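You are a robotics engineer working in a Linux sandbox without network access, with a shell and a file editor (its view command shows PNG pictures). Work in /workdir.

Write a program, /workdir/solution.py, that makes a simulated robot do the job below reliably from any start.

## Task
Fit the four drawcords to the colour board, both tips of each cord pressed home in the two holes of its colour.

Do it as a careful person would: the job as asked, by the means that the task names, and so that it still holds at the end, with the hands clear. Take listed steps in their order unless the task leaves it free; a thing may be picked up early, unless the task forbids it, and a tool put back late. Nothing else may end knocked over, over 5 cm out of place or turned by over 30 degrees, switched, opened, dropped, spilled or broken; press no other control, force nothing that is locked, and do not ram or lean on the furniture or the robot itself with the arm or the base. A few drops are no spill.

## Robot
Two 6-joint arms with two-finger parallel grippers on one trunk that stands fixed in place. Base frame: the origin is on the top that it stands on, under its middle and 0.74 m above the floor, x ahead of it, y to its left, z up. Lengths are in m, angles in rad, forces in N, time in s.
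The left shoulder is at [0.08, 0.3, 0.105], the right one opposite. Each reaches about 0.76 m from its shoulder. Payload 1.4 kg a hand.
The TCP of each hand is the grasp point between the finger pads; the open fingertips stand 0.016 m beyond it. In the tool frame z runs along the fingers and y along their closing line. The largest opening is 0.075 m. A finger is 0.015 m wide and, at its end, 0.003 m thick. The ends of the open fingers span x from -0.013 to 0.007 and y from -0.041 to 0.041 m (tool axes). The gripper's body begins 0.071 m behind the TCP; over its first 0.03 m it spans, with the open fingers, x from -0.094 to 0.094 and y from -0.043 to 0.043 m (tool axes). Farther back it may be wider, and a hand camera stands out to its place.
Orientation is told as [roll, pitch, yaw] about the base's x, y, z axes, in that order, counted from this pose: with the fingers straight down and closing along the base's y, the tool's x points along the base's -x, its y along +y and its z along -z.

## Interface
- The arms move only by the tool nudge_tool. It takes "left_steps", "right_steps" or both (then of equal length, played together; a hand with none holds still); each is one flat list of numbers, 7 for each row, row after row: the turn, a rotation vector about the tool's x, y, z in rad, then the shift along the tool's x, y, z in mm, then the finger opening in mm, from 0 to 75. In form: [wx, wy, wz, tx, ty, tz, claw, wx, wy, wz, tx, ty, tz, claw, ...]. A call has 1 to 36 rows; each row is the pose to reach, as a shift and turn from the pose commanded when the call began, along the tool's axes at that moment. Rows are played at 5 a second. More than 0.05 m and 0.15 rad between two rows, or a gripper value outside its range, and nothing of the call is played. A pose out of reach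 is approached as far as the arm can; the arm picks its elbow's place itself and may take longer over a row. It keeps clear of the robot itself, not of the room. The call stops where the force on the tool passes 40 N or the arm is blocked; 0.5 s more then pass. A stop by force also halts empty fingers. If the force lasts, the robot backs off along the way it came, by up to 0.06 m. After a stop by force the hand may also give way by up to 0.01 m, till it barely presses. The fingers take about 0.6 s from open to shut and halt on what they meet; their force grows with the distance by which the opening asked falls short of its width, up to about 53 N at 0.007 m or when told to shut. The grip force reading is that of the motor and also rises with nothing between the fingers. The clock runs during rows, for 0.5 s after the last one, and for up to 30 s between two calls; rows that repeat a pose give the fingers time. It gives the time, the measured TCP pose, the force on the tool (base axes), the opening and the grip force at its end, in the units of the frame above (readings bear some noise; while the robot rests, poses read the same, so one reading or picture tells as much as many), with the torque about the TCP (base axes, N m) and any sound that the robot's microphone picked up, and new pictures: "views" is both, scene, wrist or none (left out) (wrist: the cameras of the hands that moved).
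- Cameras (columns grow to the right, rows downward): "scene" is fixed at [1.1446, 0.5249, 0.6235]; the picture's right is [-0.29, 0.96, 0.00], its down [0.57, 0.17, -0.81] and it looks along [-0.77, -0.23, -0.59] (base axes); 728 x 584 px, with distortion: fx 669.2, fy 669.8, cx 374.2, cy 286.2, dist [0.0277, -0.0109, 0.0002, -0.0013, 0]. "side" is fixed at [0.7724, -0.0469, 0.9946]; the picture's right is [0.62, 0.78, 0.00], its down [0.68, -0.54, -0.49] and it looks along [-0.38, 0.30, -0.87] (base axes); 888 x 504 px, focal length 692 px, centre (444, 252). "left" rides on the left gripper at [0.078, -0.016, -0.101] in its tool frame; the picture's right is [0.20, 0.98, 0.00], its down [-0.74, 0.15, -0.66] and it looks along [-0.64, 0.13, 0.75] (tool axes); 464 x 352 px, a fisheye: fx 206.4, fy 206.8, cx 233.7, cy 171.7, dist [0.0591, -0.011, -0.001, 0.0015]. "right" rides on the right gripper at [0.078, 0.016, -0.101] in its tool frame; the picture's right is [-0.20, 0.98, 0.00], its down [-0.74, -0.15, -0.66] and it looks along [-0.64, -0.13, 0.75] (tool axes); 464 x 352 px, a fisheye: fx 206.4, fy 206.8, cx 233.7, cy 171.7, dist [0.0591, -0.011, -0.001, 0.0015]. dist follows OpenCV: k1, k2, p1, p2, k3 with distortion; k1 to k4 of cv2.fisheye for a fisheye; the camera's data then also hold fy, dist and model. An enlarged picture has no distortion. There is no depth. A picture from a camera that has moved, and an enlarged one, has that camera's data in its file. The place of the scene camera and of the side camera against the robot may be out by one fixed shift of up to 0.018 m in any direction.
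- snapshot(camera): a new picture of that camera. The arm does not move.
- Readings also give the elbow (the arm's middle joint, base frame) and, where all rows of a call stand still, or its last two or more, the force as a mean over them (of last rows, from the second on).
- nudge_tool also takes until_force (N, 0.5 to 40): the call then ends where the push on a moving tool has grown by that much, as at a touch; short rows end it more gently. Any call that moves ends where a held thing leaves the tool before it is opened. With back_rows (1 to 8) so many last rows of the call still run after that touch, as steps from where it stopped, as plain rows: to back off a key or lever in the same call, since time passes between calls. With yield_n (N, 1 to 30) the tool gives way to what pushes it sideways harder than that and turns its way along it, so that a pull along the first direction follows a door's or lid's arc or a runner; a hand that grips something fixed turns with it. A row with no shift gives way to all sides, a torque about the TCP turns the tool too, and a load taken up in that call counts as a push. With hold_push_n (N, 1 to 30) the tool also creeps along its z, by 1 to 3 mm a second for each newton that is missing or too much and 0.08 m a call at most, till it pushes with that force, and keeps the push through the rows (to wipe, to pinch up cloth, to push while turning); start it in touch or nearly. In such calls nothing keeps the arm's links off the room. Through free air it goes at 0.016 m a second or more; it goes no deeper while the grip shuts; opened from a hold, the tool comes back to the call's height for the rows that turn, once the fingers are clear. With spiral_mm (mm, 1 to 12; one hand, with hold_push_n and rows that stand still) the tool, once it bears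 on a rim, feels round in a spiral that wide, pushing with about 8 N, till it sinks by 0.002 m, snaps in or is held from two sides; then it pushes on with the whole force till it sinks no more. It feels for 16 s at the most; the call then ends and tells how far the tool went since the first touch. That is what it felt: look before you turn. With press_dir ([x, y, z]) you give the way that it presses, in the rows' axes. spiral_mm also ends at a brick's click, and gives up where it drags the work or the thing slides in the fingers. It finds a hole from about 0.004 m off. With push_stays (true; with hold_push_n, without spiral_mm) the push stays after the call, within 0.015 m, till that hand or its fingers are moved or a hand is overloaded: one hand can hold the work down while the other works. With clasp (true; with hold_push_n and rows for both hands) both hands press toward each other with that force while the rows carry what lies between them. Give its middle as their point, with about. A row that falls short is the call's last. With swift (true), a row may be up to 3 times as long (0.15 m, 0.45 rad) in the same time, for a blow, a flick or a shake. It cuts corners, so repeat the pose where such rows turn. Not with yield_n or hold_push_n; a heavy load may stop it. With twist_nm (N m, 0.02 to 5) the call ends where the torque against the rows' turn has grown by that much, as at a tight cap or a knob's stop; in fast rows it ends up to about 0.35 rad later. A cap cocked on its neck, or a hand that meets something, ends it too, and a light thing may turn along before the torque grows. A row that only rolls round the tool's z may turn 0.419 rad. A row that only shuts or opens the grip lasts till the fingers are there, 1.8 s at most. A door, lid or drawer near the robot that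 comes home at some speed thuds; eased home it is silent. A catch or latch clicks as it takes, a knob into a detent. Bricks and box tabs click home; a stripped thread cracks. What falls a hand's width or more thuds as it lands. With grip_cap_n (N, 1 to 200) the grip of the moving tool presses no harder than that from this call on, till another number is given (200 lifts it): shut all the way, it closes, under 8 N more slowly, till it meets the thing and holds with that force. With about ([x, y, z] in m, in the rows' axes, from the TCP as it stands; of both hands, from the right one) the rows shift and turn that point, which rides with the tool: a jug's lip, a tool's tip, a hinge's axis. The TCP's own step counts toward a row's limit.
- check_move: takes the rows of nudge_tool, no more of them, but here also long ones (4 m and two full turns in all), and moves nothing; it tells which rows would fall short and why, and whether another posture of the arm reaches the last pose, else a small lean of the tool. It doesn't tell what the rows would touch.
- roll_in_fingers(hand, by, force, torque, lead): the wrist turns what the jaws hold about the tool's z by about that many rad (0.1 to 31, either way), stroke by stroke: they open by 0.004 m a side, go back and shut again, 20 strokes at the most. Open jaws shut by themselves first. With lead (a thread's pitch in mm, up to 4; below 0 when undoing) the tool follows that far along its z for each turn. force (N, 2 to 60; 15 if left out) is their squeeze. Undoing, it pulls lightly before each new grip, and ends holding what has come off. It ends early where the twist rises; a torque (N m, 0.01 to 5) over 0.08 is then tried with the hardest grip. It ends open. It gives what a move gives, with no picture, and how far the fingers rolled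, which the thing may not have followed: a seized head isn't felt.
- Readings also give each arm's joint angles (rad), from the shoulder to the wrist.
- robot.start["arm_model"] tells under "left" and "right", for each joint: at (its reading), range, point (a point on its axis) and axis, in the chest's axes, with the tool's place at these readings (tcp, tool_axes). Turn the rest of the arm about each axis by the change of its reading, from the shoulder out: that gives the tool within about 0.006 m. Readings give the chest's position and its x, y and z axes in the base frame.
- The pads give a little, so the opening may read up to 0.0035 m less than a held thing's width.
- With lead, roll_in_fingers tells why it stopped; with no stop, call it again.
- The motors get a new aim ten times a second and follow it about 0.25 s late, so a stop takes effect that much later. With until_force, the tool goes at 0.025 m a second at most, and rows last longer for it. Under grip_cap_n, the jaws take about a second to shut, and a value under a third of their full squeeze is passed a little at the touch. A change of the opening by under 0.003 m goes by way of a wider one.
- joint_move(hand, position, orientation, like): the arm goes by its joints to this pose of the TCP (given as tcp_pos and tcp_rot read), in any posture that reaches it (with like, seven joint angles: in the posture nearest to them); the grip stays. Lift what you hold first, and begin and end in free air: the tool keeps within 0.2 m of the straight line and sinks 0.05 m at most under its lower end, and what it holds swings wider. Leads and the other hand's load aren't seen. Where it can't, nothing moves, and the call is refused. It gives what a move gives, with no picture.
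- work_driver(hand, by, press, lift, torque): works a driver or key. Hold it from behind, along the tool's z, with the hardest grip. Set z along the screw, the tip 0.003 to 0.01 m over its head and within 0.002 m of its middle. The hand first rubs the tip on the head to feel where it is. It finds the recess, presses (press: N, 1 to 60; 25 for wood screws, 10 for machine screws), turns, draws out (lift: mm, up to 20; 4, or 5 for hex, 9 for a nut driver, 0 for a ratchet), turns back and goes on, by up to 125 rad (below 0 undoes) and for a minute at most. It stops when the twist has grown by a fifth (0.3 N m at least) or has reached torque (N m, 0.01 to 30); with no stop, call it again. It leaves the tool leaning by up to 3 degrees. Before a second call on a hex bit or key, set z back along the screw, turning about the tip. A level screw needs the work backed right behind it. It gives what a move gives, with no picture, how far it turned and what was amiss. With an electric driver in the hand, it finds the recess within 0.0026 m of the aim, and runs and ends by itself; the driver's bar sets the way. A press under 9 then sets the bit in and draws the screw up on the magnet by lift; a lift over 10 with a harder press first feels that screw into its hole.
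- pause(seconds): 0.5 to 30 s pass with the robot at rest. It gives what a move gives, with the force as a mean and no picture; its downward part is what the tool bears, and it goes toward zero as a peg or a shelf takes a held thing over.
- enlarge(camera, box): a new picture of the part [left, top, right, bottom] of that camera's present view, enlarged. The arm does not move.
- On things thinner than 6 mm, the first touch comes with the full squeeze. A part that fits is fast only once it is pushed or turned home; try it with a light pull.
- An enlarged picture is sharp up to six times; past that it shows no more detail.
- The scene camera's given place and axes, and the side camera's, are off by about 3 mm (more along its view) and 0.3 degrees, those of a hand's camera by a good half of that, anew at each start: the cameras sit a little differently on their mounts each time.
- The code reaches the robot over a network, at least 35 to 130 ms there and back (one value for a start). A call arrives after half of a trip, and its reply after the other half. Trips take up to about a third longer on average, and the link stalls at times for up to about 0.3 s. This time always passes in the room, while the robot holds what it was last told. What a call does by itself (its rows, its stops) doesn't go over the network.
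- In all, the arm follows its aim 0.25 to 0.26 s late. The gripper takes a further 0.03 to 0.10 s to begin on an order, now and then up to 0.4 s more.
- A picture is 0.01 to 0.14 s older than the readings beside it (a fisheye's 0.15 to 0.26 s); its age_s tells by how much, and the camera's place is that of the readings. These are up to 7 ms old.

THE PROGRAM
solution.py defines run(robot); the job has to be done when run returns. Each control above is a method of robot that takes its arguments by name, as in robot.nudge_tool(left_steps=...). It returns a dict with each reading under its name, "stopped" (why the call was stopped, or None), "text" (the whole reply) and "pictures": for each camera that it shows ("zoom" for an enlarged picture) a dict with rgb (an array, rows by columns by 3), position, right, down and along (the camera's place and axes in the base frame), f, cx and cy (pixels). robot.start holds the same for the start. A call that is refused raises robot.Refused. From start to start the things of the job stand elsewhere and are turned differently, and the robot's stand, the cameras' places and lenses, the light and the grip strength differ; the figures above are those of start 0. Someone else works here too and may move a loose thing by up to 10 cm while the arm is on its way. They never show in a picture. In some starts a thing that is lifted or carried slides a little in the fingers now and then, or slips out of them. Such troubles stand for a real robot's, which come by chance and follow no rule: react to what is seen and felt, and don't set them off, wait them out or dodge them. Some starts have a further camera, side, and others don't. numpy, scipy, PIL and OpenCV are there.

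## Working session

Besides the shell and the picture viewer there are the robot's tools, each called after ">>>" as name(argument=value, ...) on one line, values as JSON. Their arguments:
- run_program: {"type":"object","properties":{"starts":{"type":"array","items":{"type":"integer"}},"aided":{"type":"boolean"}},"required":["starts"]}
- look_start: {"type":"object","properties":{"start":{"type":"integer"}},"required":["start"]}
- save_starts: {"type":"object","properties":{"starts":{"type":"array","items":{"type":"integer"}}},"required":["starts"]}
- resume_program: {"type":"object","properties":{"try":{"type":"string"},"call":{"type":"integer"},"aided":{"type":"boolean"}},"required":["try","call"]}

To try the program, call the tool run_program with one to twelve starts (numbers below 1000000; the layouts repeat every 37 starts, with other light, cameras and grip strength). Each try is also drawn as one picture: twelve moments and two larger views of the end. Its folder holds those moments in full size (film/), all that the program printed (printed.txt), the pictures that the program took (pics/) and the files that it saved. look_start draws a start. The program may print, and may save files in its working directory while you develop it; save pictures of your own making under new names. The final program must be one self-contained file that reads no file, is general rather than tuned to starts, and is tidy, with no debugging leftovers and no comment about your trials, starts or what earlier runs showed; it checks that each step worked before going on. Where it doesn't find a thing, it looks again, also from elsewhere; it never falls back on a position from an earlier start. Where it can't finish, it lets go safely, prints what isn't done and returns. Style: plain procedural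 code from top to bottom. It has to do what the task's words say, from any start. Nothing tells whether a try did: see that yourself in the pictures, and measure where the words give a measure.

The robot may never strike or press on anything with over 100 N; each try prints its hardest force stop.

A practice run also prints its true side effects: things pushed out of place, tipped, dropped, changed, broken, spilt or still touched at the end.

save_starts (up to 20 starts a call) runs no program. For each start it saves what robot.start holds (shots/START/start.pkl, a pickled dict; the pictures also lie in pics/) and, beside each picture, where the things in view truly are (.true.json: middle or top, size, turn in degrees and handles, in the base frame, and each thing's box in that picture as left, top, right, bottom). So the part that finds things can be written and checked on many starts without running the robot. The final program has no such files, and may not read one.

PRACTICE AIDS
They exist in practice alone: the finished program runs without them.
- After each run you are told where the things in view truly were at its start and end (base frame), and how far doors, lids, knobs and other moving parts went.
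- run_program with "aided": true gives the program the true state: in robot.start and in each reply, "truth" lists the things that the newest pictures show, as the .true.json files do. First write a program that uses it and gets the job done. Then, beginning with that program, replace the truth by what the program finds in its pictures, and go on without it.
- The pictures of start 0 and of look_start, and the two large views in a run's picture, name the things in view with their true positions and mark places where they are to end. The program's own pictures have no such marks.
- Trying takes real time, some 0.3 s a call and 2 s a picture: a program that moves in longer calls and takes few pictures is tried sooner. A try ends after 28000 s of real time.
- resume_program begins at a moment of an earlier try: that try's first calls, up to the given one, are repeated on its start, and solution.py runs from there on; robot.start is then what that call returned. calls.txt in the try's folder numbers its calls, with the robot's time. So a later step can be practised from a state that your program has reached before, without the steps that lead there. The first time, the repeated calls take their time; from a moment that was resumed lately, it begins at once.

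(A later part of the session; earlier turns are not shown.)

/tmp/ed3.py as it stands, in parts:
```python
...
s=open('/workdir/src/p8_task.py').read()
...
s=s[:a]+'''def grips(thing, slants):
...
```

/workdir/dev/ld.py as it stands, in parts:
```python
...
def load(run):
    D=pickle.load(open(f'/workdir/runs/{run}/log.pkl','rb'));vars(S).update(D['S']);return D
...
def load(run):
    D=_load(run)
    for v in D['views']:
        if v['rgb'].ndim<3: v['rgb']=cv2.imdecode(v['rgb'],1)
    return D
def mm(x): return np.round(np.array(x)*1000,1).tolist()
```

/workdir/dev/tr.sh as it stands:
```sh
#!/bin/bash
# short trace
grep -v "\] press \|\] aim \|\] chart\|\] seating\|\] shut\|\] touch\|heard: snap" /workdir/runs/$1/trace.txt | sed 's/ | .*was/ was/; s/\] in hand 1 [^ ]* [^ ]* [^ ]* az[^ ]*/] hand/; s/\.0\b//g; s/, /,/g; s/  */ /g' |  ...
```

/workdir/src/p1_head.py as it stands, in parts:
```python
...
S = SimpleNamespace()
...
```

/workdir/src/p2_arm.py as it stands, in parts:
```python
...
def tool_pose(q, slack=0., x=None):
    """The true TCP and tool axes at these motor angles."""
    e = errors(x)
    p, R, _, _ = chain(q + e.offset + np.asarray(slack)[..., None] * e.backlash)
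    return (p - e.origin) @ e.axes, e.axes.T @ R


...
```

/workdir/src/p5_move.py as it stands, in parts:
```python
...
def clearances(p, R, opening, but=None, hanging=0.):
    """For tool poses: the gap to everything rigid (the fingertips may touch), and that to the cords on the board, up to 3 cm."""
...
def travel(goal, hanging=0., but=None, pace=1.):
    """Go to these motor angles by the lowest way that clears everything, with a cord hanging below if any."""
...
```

```bash
cd /workdir; for s in 7 11 26; do echo "#### $s"; dev/tr.sh 022_start$s 130 | grep -v "\] shapes\|\] down\|\] check\|\] hand\|\] examine\|\] rough\|survey" ; done
```

```text
#### 7
[27 39s] ===== orange
[37 44s] take 0.006 slant 40 cost 0.14 [ 0.29 -0.71 -0.64] [-130.2,-113.7,14.7]
[41 50s] again 1 o[-125,-128,7] az-69 tilt91 p[0.69 0.77] b0.03 e[-2,-2,1]/90 
[96 130s] second 1 o[141,19,18] az134 tilt5 p[0.28 0.74 0.75 0.74] b0.07 e[-1,-3,2]/9 
[96 130s] take 0.006 slant 34 cost 0.2 [ 0.04 -0.5 -0.87] [140.5,24.6,32.4]
[101 144s] again 1 o[141,20,17] az101 tilt7 p[0.8 0.72] b0.05 e[-1,-2,1]/9 
[126 193s] seated [6,7]
[136 202s] ===== blue
[175 246s] take 0.006 slant 37 cost 0.04 [ 0.32 -0.7 -0.64] [232.9,27.1,14.7]
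[179 255s] again 1 b[239,14,6] az-64 tilt88 p[0.79 0.6 ] b0.05 e[-1,-1,0]/90 
[215 316s] second 1 b[83,95,14] az94 tilt39 p[0.6 0.9 0.85 0.29] b0.25 e[-1,-3,1]/39 
[215 316s] take 0.006 slant 34 cost 0.24 [-0.01 0.09 -1. ] [83.8,91.2,29.2]
[220 329s] again 1 b[83,95,15] az92 tilt39 p[0.38 0.37] b0.19 e[-1,-3,2]/39 
[238 355s] second 1 b[74,97,13] az95 tilt45 p[0.79 0.89 0.81 0.14] b0.25 e[-1,-2,1]/46 
[238 355s] take 0.006 slant 36 cost 0.83 [ 0.19 0.16 -0.97] [72.6,91.5,27.8]
[243 367s] again 1 b[74,97,13] az93 tilt45 p[ 0.25 -0. ] b0.16 e[-1,-2,1]/46 
[260 391s] second 1 b[75,96,13] az96 tilt42 p[0.72 0.9 0.8 0.21] b0.27 e[-1,-2,0]/43 
[260 391s] take 0.006 slant -67 cost 1.12 [-0.03 -0.42 -0.91] [75.2,96.8,26]
[264 397s] again 1 b[76,97,13] az96 tilt43 p[0.28 0.83] b0.18 e[0,-1,0]/43 
[285 434s] second 1 b[73,175,8] az102 tilt67 p[0.91 0.88 0.89 0.8 ] b0.03 e[-1,-3,0]/69 
[285 434s] take 0.006 slant 42 cost 0.64 [-0.01 0.42 -0.91] [75.1,163.9,21.2]
[290 447s] again 1 b[73,175,9] az104 tilt67 p[0.79 0.56] b0.03 e[-1,-3,1]/69 
[313 493s] seated [4,5,6,7]
[323 502s] ===== red
[337 517s] take 0.006 slant 37 cost 0.03 [-0.24 -0.73 -0.64] [-218.6,-173.8,15.6]
[341 521s] again 1 r[-223,-187,7] az-108 tilt89 p[0.71 0.72] b0.07 e[0,-2,1]/90 
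[376 579s] second 1 r[35,96,14] az91 tilt42 p[0.89 0.9 0.82 0.35] b0.16 e[-1,-2,1]/43 
[376 579s] take 0.006 slant 37 cost 0.71 [ 0.17 0.09 -0.98] [33.6,90.7,29.1]
[381 594s] again 1 r[33,96,14] az87 tilt43 p[0.37 0.79] b0.14 e[-1,-2,2]/45 
[399 619s] second 1 r[36,98,13] az84 tilt45 p[0.68 0.88 0.81 0.39] b0.14 e[-1,-2,1]/48 
[399 619s] take 0.006 slant 30 cost 0.84 [ 0.03 0.26 -0.97] [35.2,91.8,26.7]
[403 631s] again 1 r[35,97,12] az84 tilt45 p[0.44 0.72] b0.12 e[-1,-2,0]/48 
[423 659s] second 1 r[49,98,10] az87 tilt57 p[ 0.5 0.82 0.66 -0.04] b0.21 e[0,-1,-2]/48 
[423 659s] take 0.006 slant 42 cost 1.3 [ 0.02 0.26 -0.97] [48.2,89.2,24.1]
[427 670s] again 1 r[50,105,8] az83 tilt56 p[0.02 0.15] b0.18 e[1,6,-4]/48 
[456 719s] second 0 [[-24,46,29,2],[-33,-24,32,57]]
[460 728s] take 0.006 slant 39 cost 1.01 [ 0.07 -0.54 -0.84] [-30.6,-15.5,46.4]
[464 734s] again 1 r[-34,-25,33] az-134 tilt56 p[0.72 0.63] b0.02 e[-1,-2,1]/57 
[486 771s] seated [2,3,4,5,6,7]
[496 782s] ===== green
[506 790s] take 0.006 slant 40 cost 0.08 [ 0.32 -0.7 -0.64] [179.3,25.1,14.7]
[510 797s] again 1 g[186,12,6] az-66 tilt90 p[0.76 0.64] b0.05 e[-2,-1,0]/90 
[548 863s] second 1 g[-71,98,17] az-7 tilt2 p[0.78 0.79 0.91 0.77] b0.05 e[-1,-2,1]/3 
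[548 863s] take 0.006 slant 26 cost 0.27 [-0.27 -0.36 -0.89] [-67.3,102.5,31.4]
[552 872s] again 1 g[-70,100,16] az-70 tilt3 p[0.79 0.68] b0.06 e[-1,-1,0]/3 
[578 923s] seated [0,1,2,3,4,5,6,7]
#### 11
[23 37s] ===== orange
[31 41s] take 0.006 slant 40 cost 0.08 [ 0.35 -0.68 -0.64] [-151.8,-144.2,14.7]
[35 48s] again 1 o[-146,-160,6] az-58 tilt93 p[0.82 0.57] b0.04 e[-2,-2,0]/90 
[70 102s] second 1 o[134,63,14] az88 tilt32 p[0.88 0.92 0.88 0.81] b0.03 e[-1,-2,0]/33 
[70 102s] take 0.006 slant 42 cost 0.32 [ 0.16 -0.18 -0.97] [132.7,61.3,30.9]
[75 115s] again 1 o[134,63,14] az85 tilt33 p[0.8 0.77] b0.05 e[-1,-2,0]/33 
[101 164s] seated [6,7]
[111 173s] ===== blue
[119 179s] take 0.006 slant 40 cost 0.3 [ 0.16 -0.75 -0.64] [233.1,29.5,14.7]
[123 185s] again 1 b[235,14,6] az-84 tilt92 p[0.17 0.4 ] b0.13 e[-1,0,0]/90 
[132 190s] take 0.006 slant 40 cost 0.6 [ 0.16 -0.75 -0.64] [233.1,29.2,14.7]
[136 198s] again 1 b[235,14,6] az-85 tilt93 p[0.36 0.48] b0.08 e[-1,-1,0]/90 
[144 203s] shift to [-28.2,136.3,16.9] 91 cost 0.87
[144 203s] take 0.002 slant -115 cost 0.36 [ 0.41 -0.11 -0.91] [251,150.1,16.9]
[164 242s] take 0.006 slant 40 cost 0.23 [ 0.72 -0.26 -0.64] [63.8,174,14.7]
[168 248s] again 1 b[80,169,7] az-20 tilt84 p[0.71 0.43] b0.18 e[-1,-1,0]/85 
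 ! 172 256.2 stopped in row 12 (left hand): the held thing left the tool; the commanded pose is now the measured one ['stopped in 
[185 268s] take 0.006 slant 40 cost 0.27 [ 0.67 0.38 -0.64] [64.3,193.2,14.7]
[189 274s] again 1 b[77,202,6] az40 tilt93 p[0.73 0.26] b0.05 e[-2,-2,0]/90 
[225 329s] second 1 b[165,113,6] az-27 tilt89 p[0.97 0.94 0.77 0.71] b0.08 e[-2,-2,-1]/90 
[225 329s] take 0.006 slant 39 cost 0.15 [ 0.68 -0.35 -0.64] [150.9,120.2,14.7]
[229 340s] again 1 b[165,115,7] az-27 tilt88 p[0.63 0.65] b0.10 e[-2,0,0]/90 
[254 382s] seated [4,5,6,7]
[264 390s] ===== red
[272 397s] take 0.006 slant 40 cost 0.26 [-0.02 -0.77 -0.64] [-296.8,-123.2,14.7]
[276 403s] again 1 r[-298,-139,6] az-90 tilt92 p[0.85 0.58] b0.06 e[-2,-1,0]/90 
[311 458s] second 1 r[67,91,16] az54 tilt23 p[0.81 0.93 0.91 0.84] b0.00 e[-1,-2,1]/22 
[311 458s] take 0.006 slant 37 cost 0.36 [ 0.09 -0.29 -0.95] [64.3,92.8,31.8]
[316 471s] again 1 r[66,92,16] az55 tilt22 p[0.86 0.59] b0.01 e[-1,-2,1]/22 
[339 515s] seated [2,3,4,5,6,7]
[349 526s] ===== green
[357 534s] take 0.006 slant 40 cost 0.08 [ 0.3 -0.7 -0.64] [213.3,-31.9,14.7]
[361 541s] again 1 g[220,-46,6] az-67 tilt91 p[0.47 0.34] b0.21 e[-1,0,0]/90 
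[369 546s] take 0.006 slant 40 cost 0.26 [ 0.18 -0.74 -0.64] [176.2,-49,14.7]
[373 552s] again 1 g[182,-64,6] az-67 tilt93 p[0.41 0.33] b0.22 e[-1,-1,0]/90 
[381 556s] shift to [91.6,149.4,16.4] 69 cost 0.44
[381 556s] take 0.006 slant 55 cost 0.09 [ 0.23 -0.53 -0.82] [176,-51.4,16.4]
[385 567s] again 1 g[182,-63,7] az-64 tilt91 p[0.52 0.74] b0.07 e[-1,-1,1]/90 
[404 595s] take 0.006 slant 40 cost 0.09 [ 0.76 0.08 -0.64] [85.8,147.4,14.7]
[408 602s] again 1 g[101,150,6] az7 tilt89 p[0.7 0.71] b0.07 e[-3,-1,0]/89 
[445 661s] second 1 g[-9,94,13] az90 tilt37 p[0.74 0.83 0.83 0.81] b0.03 e[-1,-3,-1]/37 
[445 661s] take 0.006 slant 37 cost 0.48 [ 0. 0. -1.] [-8.7,90.9,29.1]
[450 674s] again 1 g[-9,95,14] az92 tilt35 p[0.82 0.64] b0.04 e[-1,-2,0]/37 
[473 718s] seated [0,1,3,4,5,6,7]
[483 728s] ===== red
[493 743s] second 0 [[-24,46,29,1],[-24,-43,29,1]]
[501 759s] take 0.006 slant 30 cost 0.27 [ 0.45 0.38 -0.81] [-29.8,-49.2,43.3]
[505 765s] again 1 r[-25,-44,29] az31 tilt5 p[0.5 0.4] b0.01 e[0,-1,0]/1 
 ! 509 775.6 None ['heard: pop']
[539 815s] seated [0,1,2,3,4,5,6,7]
#### 26
[26 37s] ===== orange
[40 42s] take 0.006 slant 39 cost 0.11 [-0.42 -0.64 -0.64] [-197.5,-24.4,14.7]
[45 50s] again 1 o[-206,-37,6] az-120 tilt93 p[0.7 0.71 0.73] b0.06 e[0,-1,0]/90 
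[81 108s] second 0 [[76,47,29,0],[119,46,15,20]]
[86 116s] take 0.002 slant 44 cost 0.91 [-0.03 -0.42 -0.91] [119.5,40.9,49.2]
[92 129s] again 1 o[118,45,16] az97 tilt19 p[0.83 0.75 0.77] b0.03 e[-1,-2,1]/20 
[113 169s] second 0 [[76,47,29,0],[185,160,12,45]]
[127 180s] take 0.006 slant 34 cost 0.14 [ 0.24 -0.05 -0.97] [177.8,158.4,26.6]
[133 191s] again 1 o[183,159,12] az23 tilt44 p[0.84 0.74 0.67] b0.03 e[-2,-1,0]/45 
[156 234s] seated [6,7]
[167 243s] ===== blue
[181 250s] shift to [-5.7,213.8,15.9] 70 cost 0.78
[181 250s] take 0.002 slant -130 cost 0.35 [ 0.43 -0.48 -0.77] [228.8,-37.3,15.9]
[209 297s] take 0.006 slant 41 cost 0.1 [ 0.69 0.32 -0.64] [99.2,194.7,14.7]
[214 305s] again 1 b[113,202,6] az28 tilt89 p[ 0.7 -0.02 0.63] b0.08 e[-2,-1,0]/90 
[254 365s] second 1 b[49,87,28] az-34 tilt3 p[0.75 0.49 0.45 0.57 0.6 ] b0.17 e[-1,-1,-1]/5 
[254 365s] take 0.006 slant 24 cost 0.26 [-0.1 -0.41 -0.91] [49.6,92.7,42.5]
[259 376s] again 1 b[48,87,28] az-34 tilt2 p[0.69 0.62 0.58] b0.11 e[-2,-1,-1]/5 
[286 426s] seated [4,5,6,7]
[298 438s] ===== red
[312 446s] take 0.006 slant 38 cost 0.05 [-0.04 -0.77 -0.64] [-300.8,-158.2,14.7]
[317 455s] again 1 r[-302,-173,6] az-92 tilt89 p[0.71 0.62 0.74] b0.08 e[-1,-1,0]/90 
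[375 542s] second 1 r[51,93,15] az78 tilt29 p[0.71 0.92 0.87 0.2 0.69] b0.26 e[-1,-3,1]/30 
[375 542s] take 0.006 slant 33 cost 0.15 [ 0.17 -0.09 -0.98] [49,92.2,30.3]
[381 556s] again 1 r[51,93,15] az77 tilt28 p[0.22 0.38 0.7 ] b0.26 e[-2,-2,1]/30 
[407 605s] seated [2,3,4,5,6,7]
[419 616s] ===== green
[433 626s] take 0.006 slant 40 cost 0.07 [-0.13 -0.76 -0.64] [147.7,-7.8,14.7]
[438 636s] again 1 g[145,-23,6] az-100 tilt90 p[0.54 0.42 0.68] b0.12 e[-1,-1,0]/90 
[460 654s] take 0.006 slant 41 cost 0.39 [-0.11 -0.76 -0.64] [147.8,-10.3,14.7]
[465 664s] again 1 g[146,-26,6] az-98 tilt90 p[0.63 0.58 0.74] b0.12 e[0,-1,0]/90 
[504 730s] second 1 g[-70,101,16] az30 tilt6 p[0.73 0.6 0.87 0.32 0.6 ] b0.13 e[0,-2,0]/5 
[504 730s] take 0.006 slant 26 cost 0.26 [-0.22 -0.31 -0.93] [-67.2,104.4,30.7]
[509 740s] again 1 g[-70,102,15] az9 tilt5 p[0.39 0.6 0.62] b0.10 e[0,-2,-1]/5 
[535 787s] seated [0,1,2,3,4,5,6,7]
```

```bash
cd /workdir; grep -n "^\[\(21[0-9]\|22[0-9]\|23[0-9]\|24[0-9]\|37[0-9]\|38[0-9]\|39[0-9]\|40[0-9]\|41[0-9]\|42[0-9]\|43[0-9]\|44[0-9]\) " runs/022_start7/trace.txt | cut -c1-220; ls runs/022_start7
```

```text
62:[215 316s] shapes {2: (70, [28, 26, 5], [100, 100, 145])}
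63:[215 316s] second 1 b[83, 95, 14] az94 tilt39 p[0.6  0.9  0.85 0.29] b0.25 e[-1, -3, 1]/39 
64:[215 316s] take 0.006 slant 34 cost 0.24 [-0.01  0.09 -1.  ] [83.8, 91.2, 29.2]
65:[220 329s] again 1 b[83, 95, 15] az92 tilt39 p[0.38 0.37] b0.19 e[-1, -3, 2]/39 
66:[222 333s] down [-1.2, -1.5, 7.4] F [2.7, 1.3, 7.2] open 0.0319
67:[223 335s] shut [-4.5, -1.2, 6.6] F [-0.6, 0.1, 6.4] open 0.0
68:[238 355s] shapes {2: (79, [28, 18, 5], [100, 106, 137])}
69:[238 355s] second 1 b[74, 97, 13] az95 tilt45 p[0.79 0.89 0.81 0.14] b0.25 e[-1, -2, 1]/46 
70:[238 355s] take 0.006 slant 36 cost 0.83 [ 0.19  0.16 -0.97] [72.6, 91.5, 27.8]
71:[243 367s] again 1 b[74, 97, 13] az93 tilt45 p[ 0.25 -0.  ] b0.16 e[-1, -2, 1]/46 
72:[245 372s] down [-1.6, -3.3, 5.7] F [-2.0, -1.4, 6.3] open 0.032
73:[246 373s] shut [6.6, -3.0, 7.8] F [-0.1, -1.2, 6.0] open 0.0016
115:[376 579s] shapes {1: (100, [-32, -22, 5], [48, 106, 177])}
116:[376 579s] second 1 r[35, 96, 14] az91 tilt42 p[0.89 0.9  0.82 0.35] b0.16 e[-1, -2, 1]/43 
117:[376 579s] take 0.006 slant 37 cost 0.71 [ 0.17  0.09 -0.98] [33.6, 90.7, 29.1]
118:[381 594s] again 1 r[33, 96, 14] az87 tilt43 p[0.37 0.79] b0.14 e[-1, -2, 2]/45 
119:[383 599s] down [0.4, -2.0, 10.3] F [-0.3, -0.5, 7.7] open 0.0317
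120:[384 600s] shut [-0.6, -1.6, 7.5] F [-0.7, -0.9, 4.7] open 0.0001
121:[399 619s] shapes {1: (98, [-24, 11, 5], [48, 106, 133])}
122:[399 619s] second 1 r[36, 98, 13] az84 tilt45 p[0.68 0.88 0.81 0.39] b0.14 e[-1, -2, 1]/48 
123:[399 619s] take 0.006 slant 30 cost 0.84 [ 0.03  0.26 -0.97] [35.2, 91.8, 26.7]
124:[403 631s] again 1 r[35, 97, 12] az84 tilt45 p[0.44 0.72] b0.12 e[-1, -2, 0]/48 
125:[406 636s] down [-0.5, -2.7, 10.0] F [4.0, -1.3, 10.2] open 0.032
126:[407 638s] shut [8.9, -3.9, 8.9] F [2.9, -1.1, 5.6] open 0.0004
127:[423 659s] shapes {1: (102, [-21, 12, 5], [56, 106, 137])}
128:[423 659s] second 1 r[49, 98, 10] az87 tilt57 p[ 0.5   0.82  0.66 -0.04] b0.21 e[0, -1, -2]/48 
129:[423 659s] take 0.006 slant 42 cost 1.3 [ 0.02  0.26 -0.97] [48.2, 89.2, 24.1]
130:[427 670s] again 1 r[50, 105, 8] az83 tilt56 p[0.02 0.15] b0.18 e[1, 6, -4]/48 
131:[429 675s] down [-0.2, -0.6, -5.0] F [1.1, -1.3, 1.7] open 0.0321
132:[430 676s] shut [0.1, -0.8, -5.5] F [-0.1, -0.1, 2.2] open 0.0117
133:[436 699s] touch 12.8 [-1.6, -2.6, 7.0]
134:[437 701s] touch 2.6 [-2.1, -1.6, 10.9]
135:[442 703s] in hand 1 r[-45, -38, 40] az9 tilt2 p[0.18 0.55] b0.02 e[-1, -2, 2]/5 | was [2.9, 0.0, 7.2] 41 now [-0.0, 0.7, 4.7] 36 0 
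calls.txt
film
film.png
fits0.jpg
fits1.jpg
log.pkl
pics
printed.txt
shots0.jpg
shots1.jpg
solution.py
trace.txt
```

View /workdir/runs/022_start7/shots0.jpg

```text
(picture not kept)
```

View /workdir/runs/022_start0/shots0.jpg

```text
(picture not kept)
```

```bash
cd /workdir; sed -n 1,32p runs/022_start0/trace.txt | cut -c1-200; grep -n "^\[\(18[0-9]\|19[0-9]\|20[0-9]\|21[0-9]\|22[0-9]\|23[0-3]\) \| ! 20" runs/022_start0/trace.txt | cut -c1-220
```

```text
[22 36s] survey 9 [2.6 2.8 1.3 1.9 1.2 4.3 3.  2.4 1. ] [-0.5, 1.8, -18.1, -71.9, -7.7, 80.1, 27.2, -3.3, 1.4, 2.9, 2.4, -6.4, -0.2, 0.9, -1.1, -3.9, -0.7, -0.7, -3.6]
[23 36s] ===== orange
[30 40s] chart [556, 637, 204, 589] [0, 0, 0, 0]
[30 40s] rough 2 o[-33, -138, 7] az-80 tilt84 p[0.74] b0.01 e[0, -1, 1]/90 | o[-73, -149, 7] az-73 tilt88 p[0.7] b0.01 e[0, -2, 1]/90 
[31 40s] examine 5 o[-74, -149, 6] az-78 tilt87 p[0.74] b0.04 e[0, -1, 0]/90 | o[-33, -138, 7] az-80 tilt86 p[0.74] b0.04 e[0, -1, 1]/90 
[31 40s] take 0.006 slant 40 cost 0.08 [ 0.15 -0.75 -0.64] [-76.8, -133.5, 14.7]
[35 46s] again 1 o[-74, -149, 6] az-74 tilt93 p[0.73 0.55] b0.11 e[-1, -1, 0]/90 
[38 50s] down [-1.1, -1.4, 0.6] F [-0.3, 1.2, 3.3] open 0.0246
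[39 52s] shut [-1.4, -3.0, 0.8] F [-0.6, -0.3, 4.3] open 0.0108
[47 76s] touch -1.4 [-1.7, -0.6, 9.0]
[51 78s] in hand 1 o[65, 24, 43] az-158 tilt2 p[0.57 0.5 ] b0.02 e[-1, -1, 0]/1 | was [-3.2, 0.0, 17.7] 42 now [-2.8, 0.1, 16.5] 41 0 
[51 78s] seating 7 [ 0.5   0.35 -0.79] 0.29
[58 86s] aim [1.2, -2.1, 4.8] F [-3.8, 0.3, -0.6]
[59 88s] press 5 [1.5, -4.7, -1.1] F [-1.8, -1.2, 7.7]
[65 97s] touch 1.0 [0.9, -2.5, 11.0]
[69 99s] in hand 1 o[65, 25, 43] az-153 tilt2 p[0.57 0.5 ] b0.02 e[0, -2, 0]/2 | was [-3.1, 0.1, 16.9] 41 now [-2.8, 0.0, 16.4] 40 0 
[69 99s] seating 7 [ 0.51  0.36 -0.78] 0.19
[76 107s] aim [1.0, -3.1, 4.3] F [1.3, -0.7, -1.0]
[77 109s] press 5 [0.2, -4.8, 0.4] F [0.7, -1.5, 6.8]
[83 117s] aim [0.9, -0.5, 3.1] F [-0.3, 0.3, -2.1]
[84 119s] press 5 [0.0, -1.4, -2.0] F [-0.4, -1.1, 4.8]
[88 124s] aim [1.9, 1.8, 4.3] F [2.3, 0.5, -0.9]
[89 126s] press 5 [-0.4, -0.5, -3.0] F [0.2, -0.3, 4.6]
[94 132s] aim [-1.2, 2.4, 2.6] F [0.1, 0.2, 1.6]
[95 134s] press 5 [-0.1, -0.1, -5.0] F [1.2, 0.0, 9.0]
   ! 96 136.6 None ['heard: snap']
[96 137s] press 12 [-1.5, -1.7, -10.6] F [-0.1, 0.4, 13.7]
[109 150s] shapes {3: (142, [36, 42, 5], [98, 106, 139])}
[109 150s] second 1 o[86, 96, 12] az119 tilt48 p[0.61 0.88 0.68 0.57] b0.08 e[-1, -2, 1]/50 
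[109 150s] take 0.006 slant 65 cost 1.08 [-0.11 -0.36 -0.93] [88.5, 97.6, 24.0]
[114 165s] again 1 o[86, 97, 12] az119 tilt48 p[0.58 0.85] b0.08 e[-1, -2, 1]/50 
[117 170s] down [1.7, 1.6, 0.4] F [-0.8, 0.7, 2.0] open 0.0321
52:[181 276s] chart [556, 626, 204, 0] [0, 0, 0, 0]
53:[181 276s] rough 2 b[279, -138, 6] az-107 tilt88 p[0.78] b0.04 e[-1, -1, 0]/90 | b[239, -127, 7] az-111 tilt83 p[0.79] b0.05 e[0, -2, 1]/90 
54:[182 276s] examine 4 b[239, -127, 7] az-111 tilt84 p[0.86] b0.02 e[1, -1, 1]/90 | b[282, -139, 10] az-130 tilt59 p[0.79] b0.05 e[2, -2, 4]/90 
55:[182 276s] shift to [192.2, 114.9, 14.7] 58 cost 0.71
56:[182 276s] take 0.002 slant -140 cost 0.36 [ 0.65 -0.4  -0.64] [294.9, 0.1, 14.7]
57:[186 288s] down [-0.1, 2.0, 0.9] F [-6.8, -3.1, 1.5] open 0.0319
58:[187 290s] shut [1.7, 1.3, 3.0] F [-3.4, -1.7, 1.1] open 0.0014
59:[201 317s] chart [543, 623, 413, 0] [0, 0, 0, 0]
60:[201 317s] rough 2 b[127, 222, 6] az118 tilt92 p[0.77] b0.04 e[-1, -3, -1]/94 | b[173, 237, 6] az117 tilt88 p[0.76] b0.06 e[-1, -3, 0]/93 
61:[202 317s] examine 6 b[127, 222, 6] az119 tilt91 p[0.84] b0.04 e[0, -3, -1]/94 | b[175, 236, 8] az117 tilt91 p[0.84] b0.04 e[0, -4, 2]/93 
62:[202 317s] shift to [-34.3, 144.5, 16.4] -117 cost 0.7
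63:[202 317s] take 0.002 slant -125 cost 0.3 [ 0.42  0.39 -0.82] [207.8, 106.5, 16.4]
64:[206 331s] down [0.4, -1.3, 0.9] F [-0.1, -1.3, 3.2] open 0.0324
65:[207 332s] shut [-0.5, -0.3, 0.9] F [0.0, -1.5, 2.2] open 0.0
66:   ! 209 342.9 None ['heard: pop']
67:[224 365s] shapes {}
68:[224 365s] check 6 1 o[75, -45, 34] az-80 tilt0 p[0.6  0.67 0.63 0.64] b0.03 e[-1, -3, 1]/3 
69:[224 365s] check 7 1 o[73, 45, 21] az79 tilt1 p[0.24 0.25 0.4  0.11] b0.15 e[-3, 87, -12]/3 
70:[231 371s] chart [542, 631, 592, 0] [0, 0, 1, 0]
71:[231 371s] rough 3 b[-171, 142, 9] az-32 tilt59 p[0.69] b0.03 e[-61, 29, -71]/2 | b[-208, 180, 9] az-27 tilt62 p[0.63] b0.02 e[-98, 67, -71]/2 
72:[233 371s] examine 6 b[-165, 138, 12] az-32 tilt49 p[0.72] b0.01 e[-55, 27, -68]/1 | b[-155, 131, 19] az-27 tilt11 p[0.76] b0.01 e[-45, 21, -61]/1 
73:[233 371s] shift to [-105.7, 164.1, 17.3] 87 cost 1.3
74:[233 371s] take 0.006 slant 95 cost 0.0 [-0.07  0.05 -1.  ] [-181.6, 147.9, 17.3]
```

```bash
cd /workdir; cat dev/ld.py; for d in runs/02[012]_*; do awk -v d=$d '/take 0.002/{t=$0;f=1} f&&/\] shut/{print d, substr(t,1,60), $NF; f=0} /take 0.006/{f=0}' $d/trace.txt; done; sed -n 205,214p runs/022_start0/calls.txt | cut -c1-300; grep -n "shapes" runs/022_start0/trace.txt | head -4
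```

```text
import pickle,glob,time,sys,os
exec(''.join(open(f).read() for f in sorted(glob.glob('/workdir/src/p[1-8]*.py'))))
sys.path.insert(0,'/workdir/dev');from montage import montage
np.set_printoptions(precision=4,suppress=True,linewidth=200)
def load(run):
    D=pickle.load(open(f'/workdir/runs/{run}/log.pkl','rb'));vars(S).update(D['S']);return D
def toboard(c): return (np.array(c)-[.4375,.339,0])@turn(UP,np.pi/4)
def review(v): return make_view(v,v['position'],v['axes'],v['balance'])
def show(v,tips):
    im=v['rgb'].copy()
    for t in tips:
        mid=t.centre+BODY_MIDDLE*t.axis;s=unit(mid-v['position']);ac=unit(np.cross(s,t.axis));pl=np.stack([np.cross(ac,s),ac]);sl=int(round(np.arccos(abs(s@t.axis))/DEG))
        for u in project(v,mid+(INSIDE[sl]+OUTSIDE[sl])/2@pl): cv2.circle(im,tuple(np.rint(u).astype(int)),1,(255,255,0),-1)
        cv2.circle(im,tuple(np.rint(project(v,t.centre+PIN_END*t.axis)).astype(int)),2,(255,0,255),-1)
    return im
def err(t,T):
    g=min(T,key=lambda g:np.linalg.norm(toboard(g['centre'])-t.centre));a=heading(np.array((g['yaw']-135)*DEG))
    d=(t.centre-toboard(g['centre']))*1e3
    return f"[{d@a:.1f} {d@np.cross(UP,a):.1f} {d[2]:.1f} {np.arccos(min(1,t.axis@a))/DEG:.0f}° w{t.wrong.max():.2f} r{t.right.min():.2f}]"
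def crop(v,im,P,r=.022,n=260):
    u=project(v,P);h=r*v['f']/np.linalg.norm(P-v['position']);M=np.array([[n/2/h,0,n/2-u[0]*n/2/h],[0,n/2/h,n/2-u[1]*n/2/h]])
    return cv2.warpAffine(im,M,(n,n)),M
def panel(v,t,n=260,lab=False):
    im=v['rgb']
    if lab: im=np.array([[90,90,90],[0,200,0],[255,0,0],[0,0,255],[255,160,0]],np.uint8)[v['label']];im[v['pale']]=230
    im,M=crop(v,im,t.centre,n=n)
    mid=t.centre+BODY_MIDDLE*t.axis;s=unit(mid-v['position']);ac=unit(np.cross(s,t.axis));pl=np.stack([np.cross(ac,s),ac]);sl=int(round(np.arccos(abs(s@t.axis))/DEG))
    for O,c in((INSIDE,(255,255,0)),(OUTSIDE,(0,0,0))):
        for u in project(v,mid+O[sl]@pl): cv2.circle(im,tuple(np.rint(M@np.r_[u,1]).astype(int)),1,c,-1)
    cv2.circle(im,tuple(np.rint(M@np.r_[project(v,t.centre+PIN_END*t.axis),1]).astype(int)),3,(255,0,255),-1)
    return im[:,:,::-1].copy()
def grid(rows,out='/workdir/viz/m1.png'):
    W=max(sum(x.shape[1] for x in r) for r in rows)
    cv2.imwrite(out,np.vstack([np.hstack(r+[np.zeros((r[0].shape[0],W-sum(x.shape[1] for x in r),3),np.uint8)]) for r in rows]))
_load=load
def load(run):
    D=_load(run)
    for v in D['views']:
        if v['rgb'].ndim<3: v['rgb']=cv2.imdecode(v['rgb'],1)
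    return D
def mm(x): return np.round(np.array(x)*1000,1).tolist()
runs/020_start0 [694 976s] take 0.002 slant -140 cost 0.36 [ 0.65 -0.4  -0.6 0.0001
runs/020_start0 [720 1024s] take 0.002 slant -140 cost 0.37 [ 0.75 -0.16 -0. 0.0012
runs/020_start26 [499 667s] take 0.002 slant -130 cost 0.35 [ 0.43 -0.48 -0.7 0.0006
runs/020_start33 [165 230s] take 0.002 slant -80 cost 0.21 [-0.04  0.17 -0.98 0.0027
runs/020_start5 [267 368s] take 0.002 slant -140 cost 0.37 [ 0.72 -0.27 -0.6 0.0001
runs/021_start26 [249 295s] take 0.002 slant -130 cost 0.38 [ 0.59 -0.25 -0.7 0.0001
runs/021_start26 [317 373s] take 0.002 slant -75 cost 0.21 [-0.14  0.22 -0.97 0.0
runs/022_start0 [182 276s] take 0.002 slant -140 cost 0.36 [ 0.65 -0.4  -0.6 0.0014
runs/022_start0 [202 317s] take 0.002 slant -125 cost 0.3 [ 0.42  0.39 -0.82 0.0
runs/022_start11 [144 203s] take 0.002 slant -115 cost 0.36 [ 0.41 -0.11 -0.9 0.0016
runs/022_start26 [86 116s] take 0.002 slant 44 cost 0.91 [-0.03 -0.42 -0.91]  0.0017
runs/022_start26 [181 250s] take 0.002 slant -130 cost 0.35 [ 0.43 -0.48 -0.7 0.0014
205 328.9 s nudge_tool
206 330.6 s nudge_tool
207 332.2 s nudge_tool
208 335.8 s nudge_tool
209 342.9 s nudge_tool
210 349.5 s nudge_tool
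211 350.7 s nudge_tool
212 352.3 s nudge_tool
213 354.5 s nudge_tool
214 354.6 s enlarge
28:[109 150s] shapes {3: (142, [36, 42, 5], [98, 106, 139])}
34:[135 206s] shapes {3: (121, [42, 46, 5], [168, 122, 121])}
48:[174 270s] shapes {3: (72, [60, -50, 52], [96, 58, 145])}
67:[224 365s] shapes {}
```

```bash
cd /workdir; cat > dev/r4.py <<'E'
exec(open('/workdir/dev/ld.py').read())
D=load('022_start0')
for l in D['log']:
    if 207<=l['n']<=213:
        p,R=tool_pose(l['q']);print(l['n'],l['t'],mm(p),R[:,2].round(2),l['q'].round(2),l['F'],l['o'])
st=[s for s in D['states'] if 'shapes' in s and s['n']==174][0]
S.shapes=st['shapes'];S.seated=st['seated'];print(np.round(S.shapes[3]*1000).astype(int).tolist())
L={l['n']:l for l in D['log']}
S.q=L[208]['q'];S.opening=0.
def go(w,pace=1.,rest=2):
    w=[S.q]+list(w)
    for a,b in zip(w,w[1:]):
        print('leg')
        for q in np.linspace(a,b,5)[1:]:
            p,R=tool_pose(q);print(mm(p),R[:,2].round(2),clearances(p[None],R[None],0.,None,.22),clearances(p[None],R[None],0.)[1])
travel(L[209]['q'],.22)
E
python3 dev/r4.py
```

```text
207 332.2 [207.9, 107.7, 17.8] [ 0.42  0.39 -0.82] [-0.4   0.95  0.9   1.08  2.13  0.96] [0.0, -1.5, 2.2] 0.0
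208 335.8 [170.1, 118.9, 97.5] [ 0.34  0.42 -0.84] [-0.4   0.93  0.6   1.52  2.12  0.96] [5.5, 1.0, -1.4] 0.0
209 342.9 [176.6, 138.2, 152.7] [ 0.19 -0.56 -0.81] [-0.65  0.83  0.58  1.52  1.03 -1.16] [-1.8, -0.7, 1.3] 0.0
210 349.5 [-31.4, 144.1, 20.8] [ 0.16 -0.55 -0.82] [-0.57 -0.    2.3   0.62  1.06 -1.07] [-0.6, 0.4, 1.7] 0.0
211 350.7 [-30.9, 144.6, 21.2] [ 0.16 -0.55 -0.82] [-0.58 -0.    2.3   0.62  1.06 -1.07] [-1.5, -1.3, -1.3] 0.0
212 352.3 [-31.2, 144.0, 21.2] [ 0.16 -0.55 -0.82] [-0.57 -0.    2.3   0.62  1.06 -1.07] [-2.5, -0.4, -1.5] 0.024
213 354.5 [-40.6, 182.8, 80.9] [ 0.17 -0.55 -0.82] [-0.71 -0.13  2.15  0.96  1.02 -1.23] [1.2, -1.0, -1.9] 0.024
[[60, 14, 137], [60, 19, 140], [60, 22, 145], [60, 26, 145], [68, 6, 125], [68, 6, 129], [68, 10, 125], [66, 12, 131], [64, 14, 137], [64, 18, 133], [64, 21, 138], [64, 26, 141], [64, 26, 145], [68, 58, 115], [68, 58, 123], [76, -50, 61], [76, -50, 65], [76, -46, 53], [75, -46, 60], [74, -46, 67], [76, -46, 73], [76, -2, 113], [75, 3, 116], [73, 5, 122], [74, 10, 123], [72, 10, 129], [75, 46, 52], [75, 46, 60], [74, 46, 67], [74, 46, 73], [76, 50, 69], [75, 50, 76], [74, 51, 83], [74, 53, 91], [72, 54, 99], [72, 54, 107], [72, 58, 101], [73, 58, 108], [72, 58, 115], [72, 58, 121], [80, -46, 61], [82, -46, 67], [82, -43, 74], [84, -38, 77], [82, -36, 83], [84, -30, 85], [84, -27, 90], [84, -20, 93], [84, -20, 97], [84, -13, 100], [82, -10, 105], [82, -5, 108], [80, -2, 113], [81, 4, 115], [80, 46, 53], [80, 46, 59], [80, 46, 65], [84, 46, 117], [80, 50, 73], [88, -36, 83], [88, -30, 85], [88, -28, 89], [88, -21, 92], [88, -18, 97], [92, -14, 93], [89, -12, 99], [88, -6, 105], [92, 38, 109], [92, 42, 107], [89, 43, 114], [96, 38, 101], [96, 38, 105]]
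leg
[170.2, 118.7, 112.2] [ 0.36  0.41 -0.84] (array([0.024]), array([0.0111])) [0.0111]
[169.8, 118.7, 126.9] [ 0.39  0.4  -0.83] (array([0.024]), array([0.014])) [0.014]
[169.1, 118.9, 141.6] [ 0.41  0.39 -0.83] (array([0.024]), array([0.0235])) [0.0235]
[167.9, 119.2, 156.3] [ 0.43  0.38 -0.82] (array([0.024]), array([0.03])) [0.03]
leg
[161.7, 121.1, 153.3] [ 0.41  0.31 -0.86] (array([0.024]), array([0.03])) [0.03]
[156.4, 123.5, 151.5] [ 0.39  0.23 -0.89] (array([0.024]), array([0.03])) [0.03]
[152.4, 126.1, 150.6] [ 0.37  0.16 -0.92] (array([0.024]), array([0.03])) [0.03]
[149.6, 129.0, 150.4] [ 0.34  0.08 -0.94] (array([0.024]), array([0.03])) [0.03]
leg
[148.2, 132.0, 150.8] [ 0.32 -0.01 -0.95] (array([0.024]), array([0.03])) [0.03]
[148.3, 134.7, 151.6] [ 0.3  -0.09 -0.95] (array([0.024]), array([0.03])) [0.03]
[149.6, 137.1, 152.9] [ 0.28 -0.17 -0.94] (array([0.024]), array([0.03])) [0.03]
[152.2, 138.9, 154.6] [ 0.27 -0.25 -0.93] (array([0.024]), array([0.03])) [0.03]
leg
[156.0, 140.0, 156.9] [ 0.25 -0.33 -0.91] (array([0.024]), array([0.03])) [0.03]
[160.8, 140.2, 160.0] [ 0.24 -0.41 -0.88] (array([0.024]), array([0.03])) [0.03]
[166.3, 139.6, 164.1] [ 0.22 -0.49 -0.84] (array([0.024]), array([0.03])) [0.03]
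[172.4, 138.1, 169.5] [ 0.21 -0.56 -0.8 ] (array([0.024]), array([0.03])) [0.03]
leg
[173.5, 138.1, 165.3] [ 0.2  -0.56 -0.8 ] (array([0.024]), array([0.03])) [0.03]
[174.5, 138.1, 161.1] [ 0.2  -0.56 -0.81] (array([0.024]), array([0.03])) [0.03]
[175.6, 138.2, 156.9] [ 0.19 -0.56 -0.81] (array([0.024]), array([0.03])) [0.03]
[176.6, 138.2, 152.7] [ 0.19 -0.56 -0.81] (array([0.024]), array([0.03])) [0.03]
```

```bash
cd /workdir; for d in runs/022_*; do awk -v d=$d '/\] take /{t=$4" "$6;z=$NF} /\] down/{dn=$4$5$6" F"$8$9$10} /\] shut/{print substr(d,10), t, z, dn, $NF}' $d/trace.txt; done | awk '{print}' | sort -k2,2 -k4,4n | column -t | cut -c1-100; grep -h "check" runs/022_*/trace.txt | awk '{print $8}' | sort | uniq -c
```

```text
      3 21]
      1 22]
      2 25]
      1 26]
      4 27]
     24 28]
     67 29]
     28 30]
      1 33]
      2 34]bash: column: command not found
```

```bash
cd /workdir; for d in runs/022_*; do awk -v d=$d '/\] take /{t=$4" "$6;z=$NF} /\] down/{dn=$4$5$6" F"$8$9$10} /\] shut/{print substr(d,15), t, z, dn, $NF}' $d/trace.txt; done | sort -k2,2 -k4,4n | awk '$4+0>19'| cut -c1-100; grep "check" runs/022_*/trace.txt | grep -v "2[89]\]\|30\]" | cut -c1-160
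```

```text
26 0.002 44 49.2] [0.3,0.7,1.0] F[-0.3,0.5,0.4] 0.0017
0 0.006 34 20.4] [0.1,-0.6,-3.7] F[1.0,-1.8,1.3] 0.0117
7 0.006 42 21.2] [-0.8,-0.2,-5.6] F[-1.4,0.4,1.3] 0.012
0 0.006 65 24.0] [1.7,1.6,0.4] F[-0.8,0.7,2.0] 0.0115
7 0.006 42 24.1] [-0.2,-0.6,-5.0] F[1.1,-1.3,1.7] 0.0117
21 0.006 31 25.8] [0.4,-0.9,-2.3] F[-1.0,-0.8,2.0] 0.0115
7 0.006 -67 26.0] [0.2,-0.4,3.4] F[0.1,1.5,2.7] 0.0117
26 0.006 34 26.6] [0.7,1.5,0.6] F[-0.7,1.1,1.6] 0.0114
7 0.006 30 26.7] [-0.5,-2.7,10.0] F[4.0,-1.3,10.2] 0.0004
0 0.006 33 26.8] [0.2,-0.2,0.7] F[-0.4,0.6,1.3] 0.0119
2 0.006 34 27.3] [0.0,-3.2,-0.6] F[0.3,-1.1,1.3] 0.0116
7 0.006 36 27.8] [-1.6,-3.3,5.7] F[-2.0,-1.4,6.3] 0.0016
21 0.006 31 28.7] [1.0,-0.1,0.8] F[-1.2,1.6,2.7] 0.0109
11 0.006 37 29.1] [-0.7,0.1,-0.5] F[0.3,-1.1,2.0] 0.0115
2 0.006 33 29.1] [-0.1,-0.1,-2.4] F[-0.2,0.9,0.7] 0.0116
7 0.006 37 29.1] [0.4,-2.0,10.3] F[-0.3,-0.5,7.7] 0.0001
7 0.006 34 29.2] [-1.2,-1.5,7.4] F[2.7,1.3,7.2] 0.0
2 0.006 32 29.3] [-0.1,-0.7,6.0] F[1.1,0.1,6.2] 0.0107
21 0.006 30 29.7] [-1.1,-0.8,6.8] F[1.0,0.4,6.9] 0.0113
21 0.006 38 30.2] [1.1,1.1,0.1] F[-0.4,-0.6,1.0] 0.0115
26 0.006 33 30.3] [0.4,-0.3,2.0] F[1.0,0.3,0.8] 0.0119
2 0.006 29 30.7] [-0.9,0.5,-0.6] F[-0.1,0.8,1.6] 0.0121
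26 0.006 26 30.7] [-0.6,0.5,1.5] F[-1.0,2.0,3.6] 0.0115
11 0.006 42 30.9] [1.2,0.4,1.9] F[-0.1,0.2,1.3] 0.0117
7 0.006 26 31.4] [-2.1,0.1,1.1] F[-0.5,0.5,2.2] 0.0117
11 0.006 37 31.8] [0.3,-0.4,0.4] F[-0.6,0.3,1.7] 0.011
0 0.006 25 32.2] [-0.5,0.9,0.4] F[-0.8,0.3,0.9] 0.0115
7 0.006 34 32.4] [-1.6,-0.9,-1.6] F[1.8,1.0,1.1] 0.0119
26 0.006 24 42.5] [-0.4,2.2,-2.1] F[-0.2,-0.2,1.3] 0.0117
11 0.006 30 43.3] [-0.2,-0.1,-2.5] F[1.9,-2.2,2.5] 0.0116
21 0.006 26 43.9] [0.9,-1.7,-2.2] F[0.4,-0.3,1.6] 0.0122
7 0.006 39 46.4] [-0.5,-0.5,-1.9] F[-0.9,1.1,4.0] 0.0118
runs/022_start0/trace.txt:[224 365s] check 6 1 o[75, -45, 34] az-80 tilt0 p[0.6  0.67 0.63 0.64] b0.03 e[-1, -3, 1]/3 
runs/022_start0/trace.txt:[224 365s] check 7 1 o[73, 45, 21] az79 tilt1 p[0.24 0.25 0.4  0.11] b0.15 e[-3, 87, -12]/3 
runs/022_start0/trace.txt:[464 629s] check 6 1 o[75, -45, 33] az-74 tilt1 p[0.59 0.69 0.63 0.64] b0.03 e[-1, -3, 0]/3 
runs/022_start0/trace.txt:[584 815s] check 2 1 r[-29, -44, 27] az80 tilt1 p[0.4  0.4  0.38 0.57] b0.01 e[-4, 0, -2]/3 
runs/022_start0/trace.txt:[584 815s] check 6 1 o[75, -45, 34] az-62 tilt1 p[0.68 0.68 0.64 0.64] b0.03 e[-1, -3, 1]/3 
runs/022_start11/trace.txt:[349 526s] check 2 1 r[-26, -43, 22] az-2 tilt0 p[0.4  0.4  0.37 0.3 ] b0.01 e[-2, 0, -7]/1 
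runs/022_start2/trace.txt:[290 454s] check 4 1 b[26, -45, 27] az-162 tilt1 p[0.52 0.42 0.51 0.49] b0.05 e[0, -2, -2]/3 
runs/022_start2/trace.txt:[290 454s] check 5 1 b[26, 45, 27] az165 tilt1 p[0.36 0.35 0.36 0.34] b0.02 e[-1, -2, -2]/2 
runs/022_start2/trace.txt:[378 599s] check 0 1 g[-74, -42, 25] az-141 tilt1 p[0.39 0.4  0.38 0.51] b0.02 e[0, 1, -4]/0 
runs/022_start21/trace.txt:[479 751s] check 0 1 g[-77, -43, 25] az-55 tilt0 p[0.38 0.4  0.39 0.52] b0.04 e[-3, 0, -4]/1 
runs/022_start21/trace.txt:[479 751s] check 2 1 r[-29, -43, 26] az-13 tilt1 p[0.37 0.4  0.39 0.6 ] b0.02 e[-4, 1, -3]/2 
runs/022_start21/trace.txt:[479 751s] check 6 1 o[74, -44, 21] az-161 tilt1 p[0.42 0.4  0.39 0.36] b0.01 e[-2, 0, -8]/1 
runs/022_start21/trace.txt:[571 888s] check 6 1 o[74, -44, 21] az-99 tilt1 p[0.41 0.41 0.39 0.39] b0.01 e[-2, 0, -8]/2 
runs/022_start26/trace.txt:[547 799s] check 1 1 g[-74, 43, 27] az-88 tilt1 p[0.38 0.39 0.39 0.47 0.4 ] b0.08 e[0, -4, -2]/1 
```

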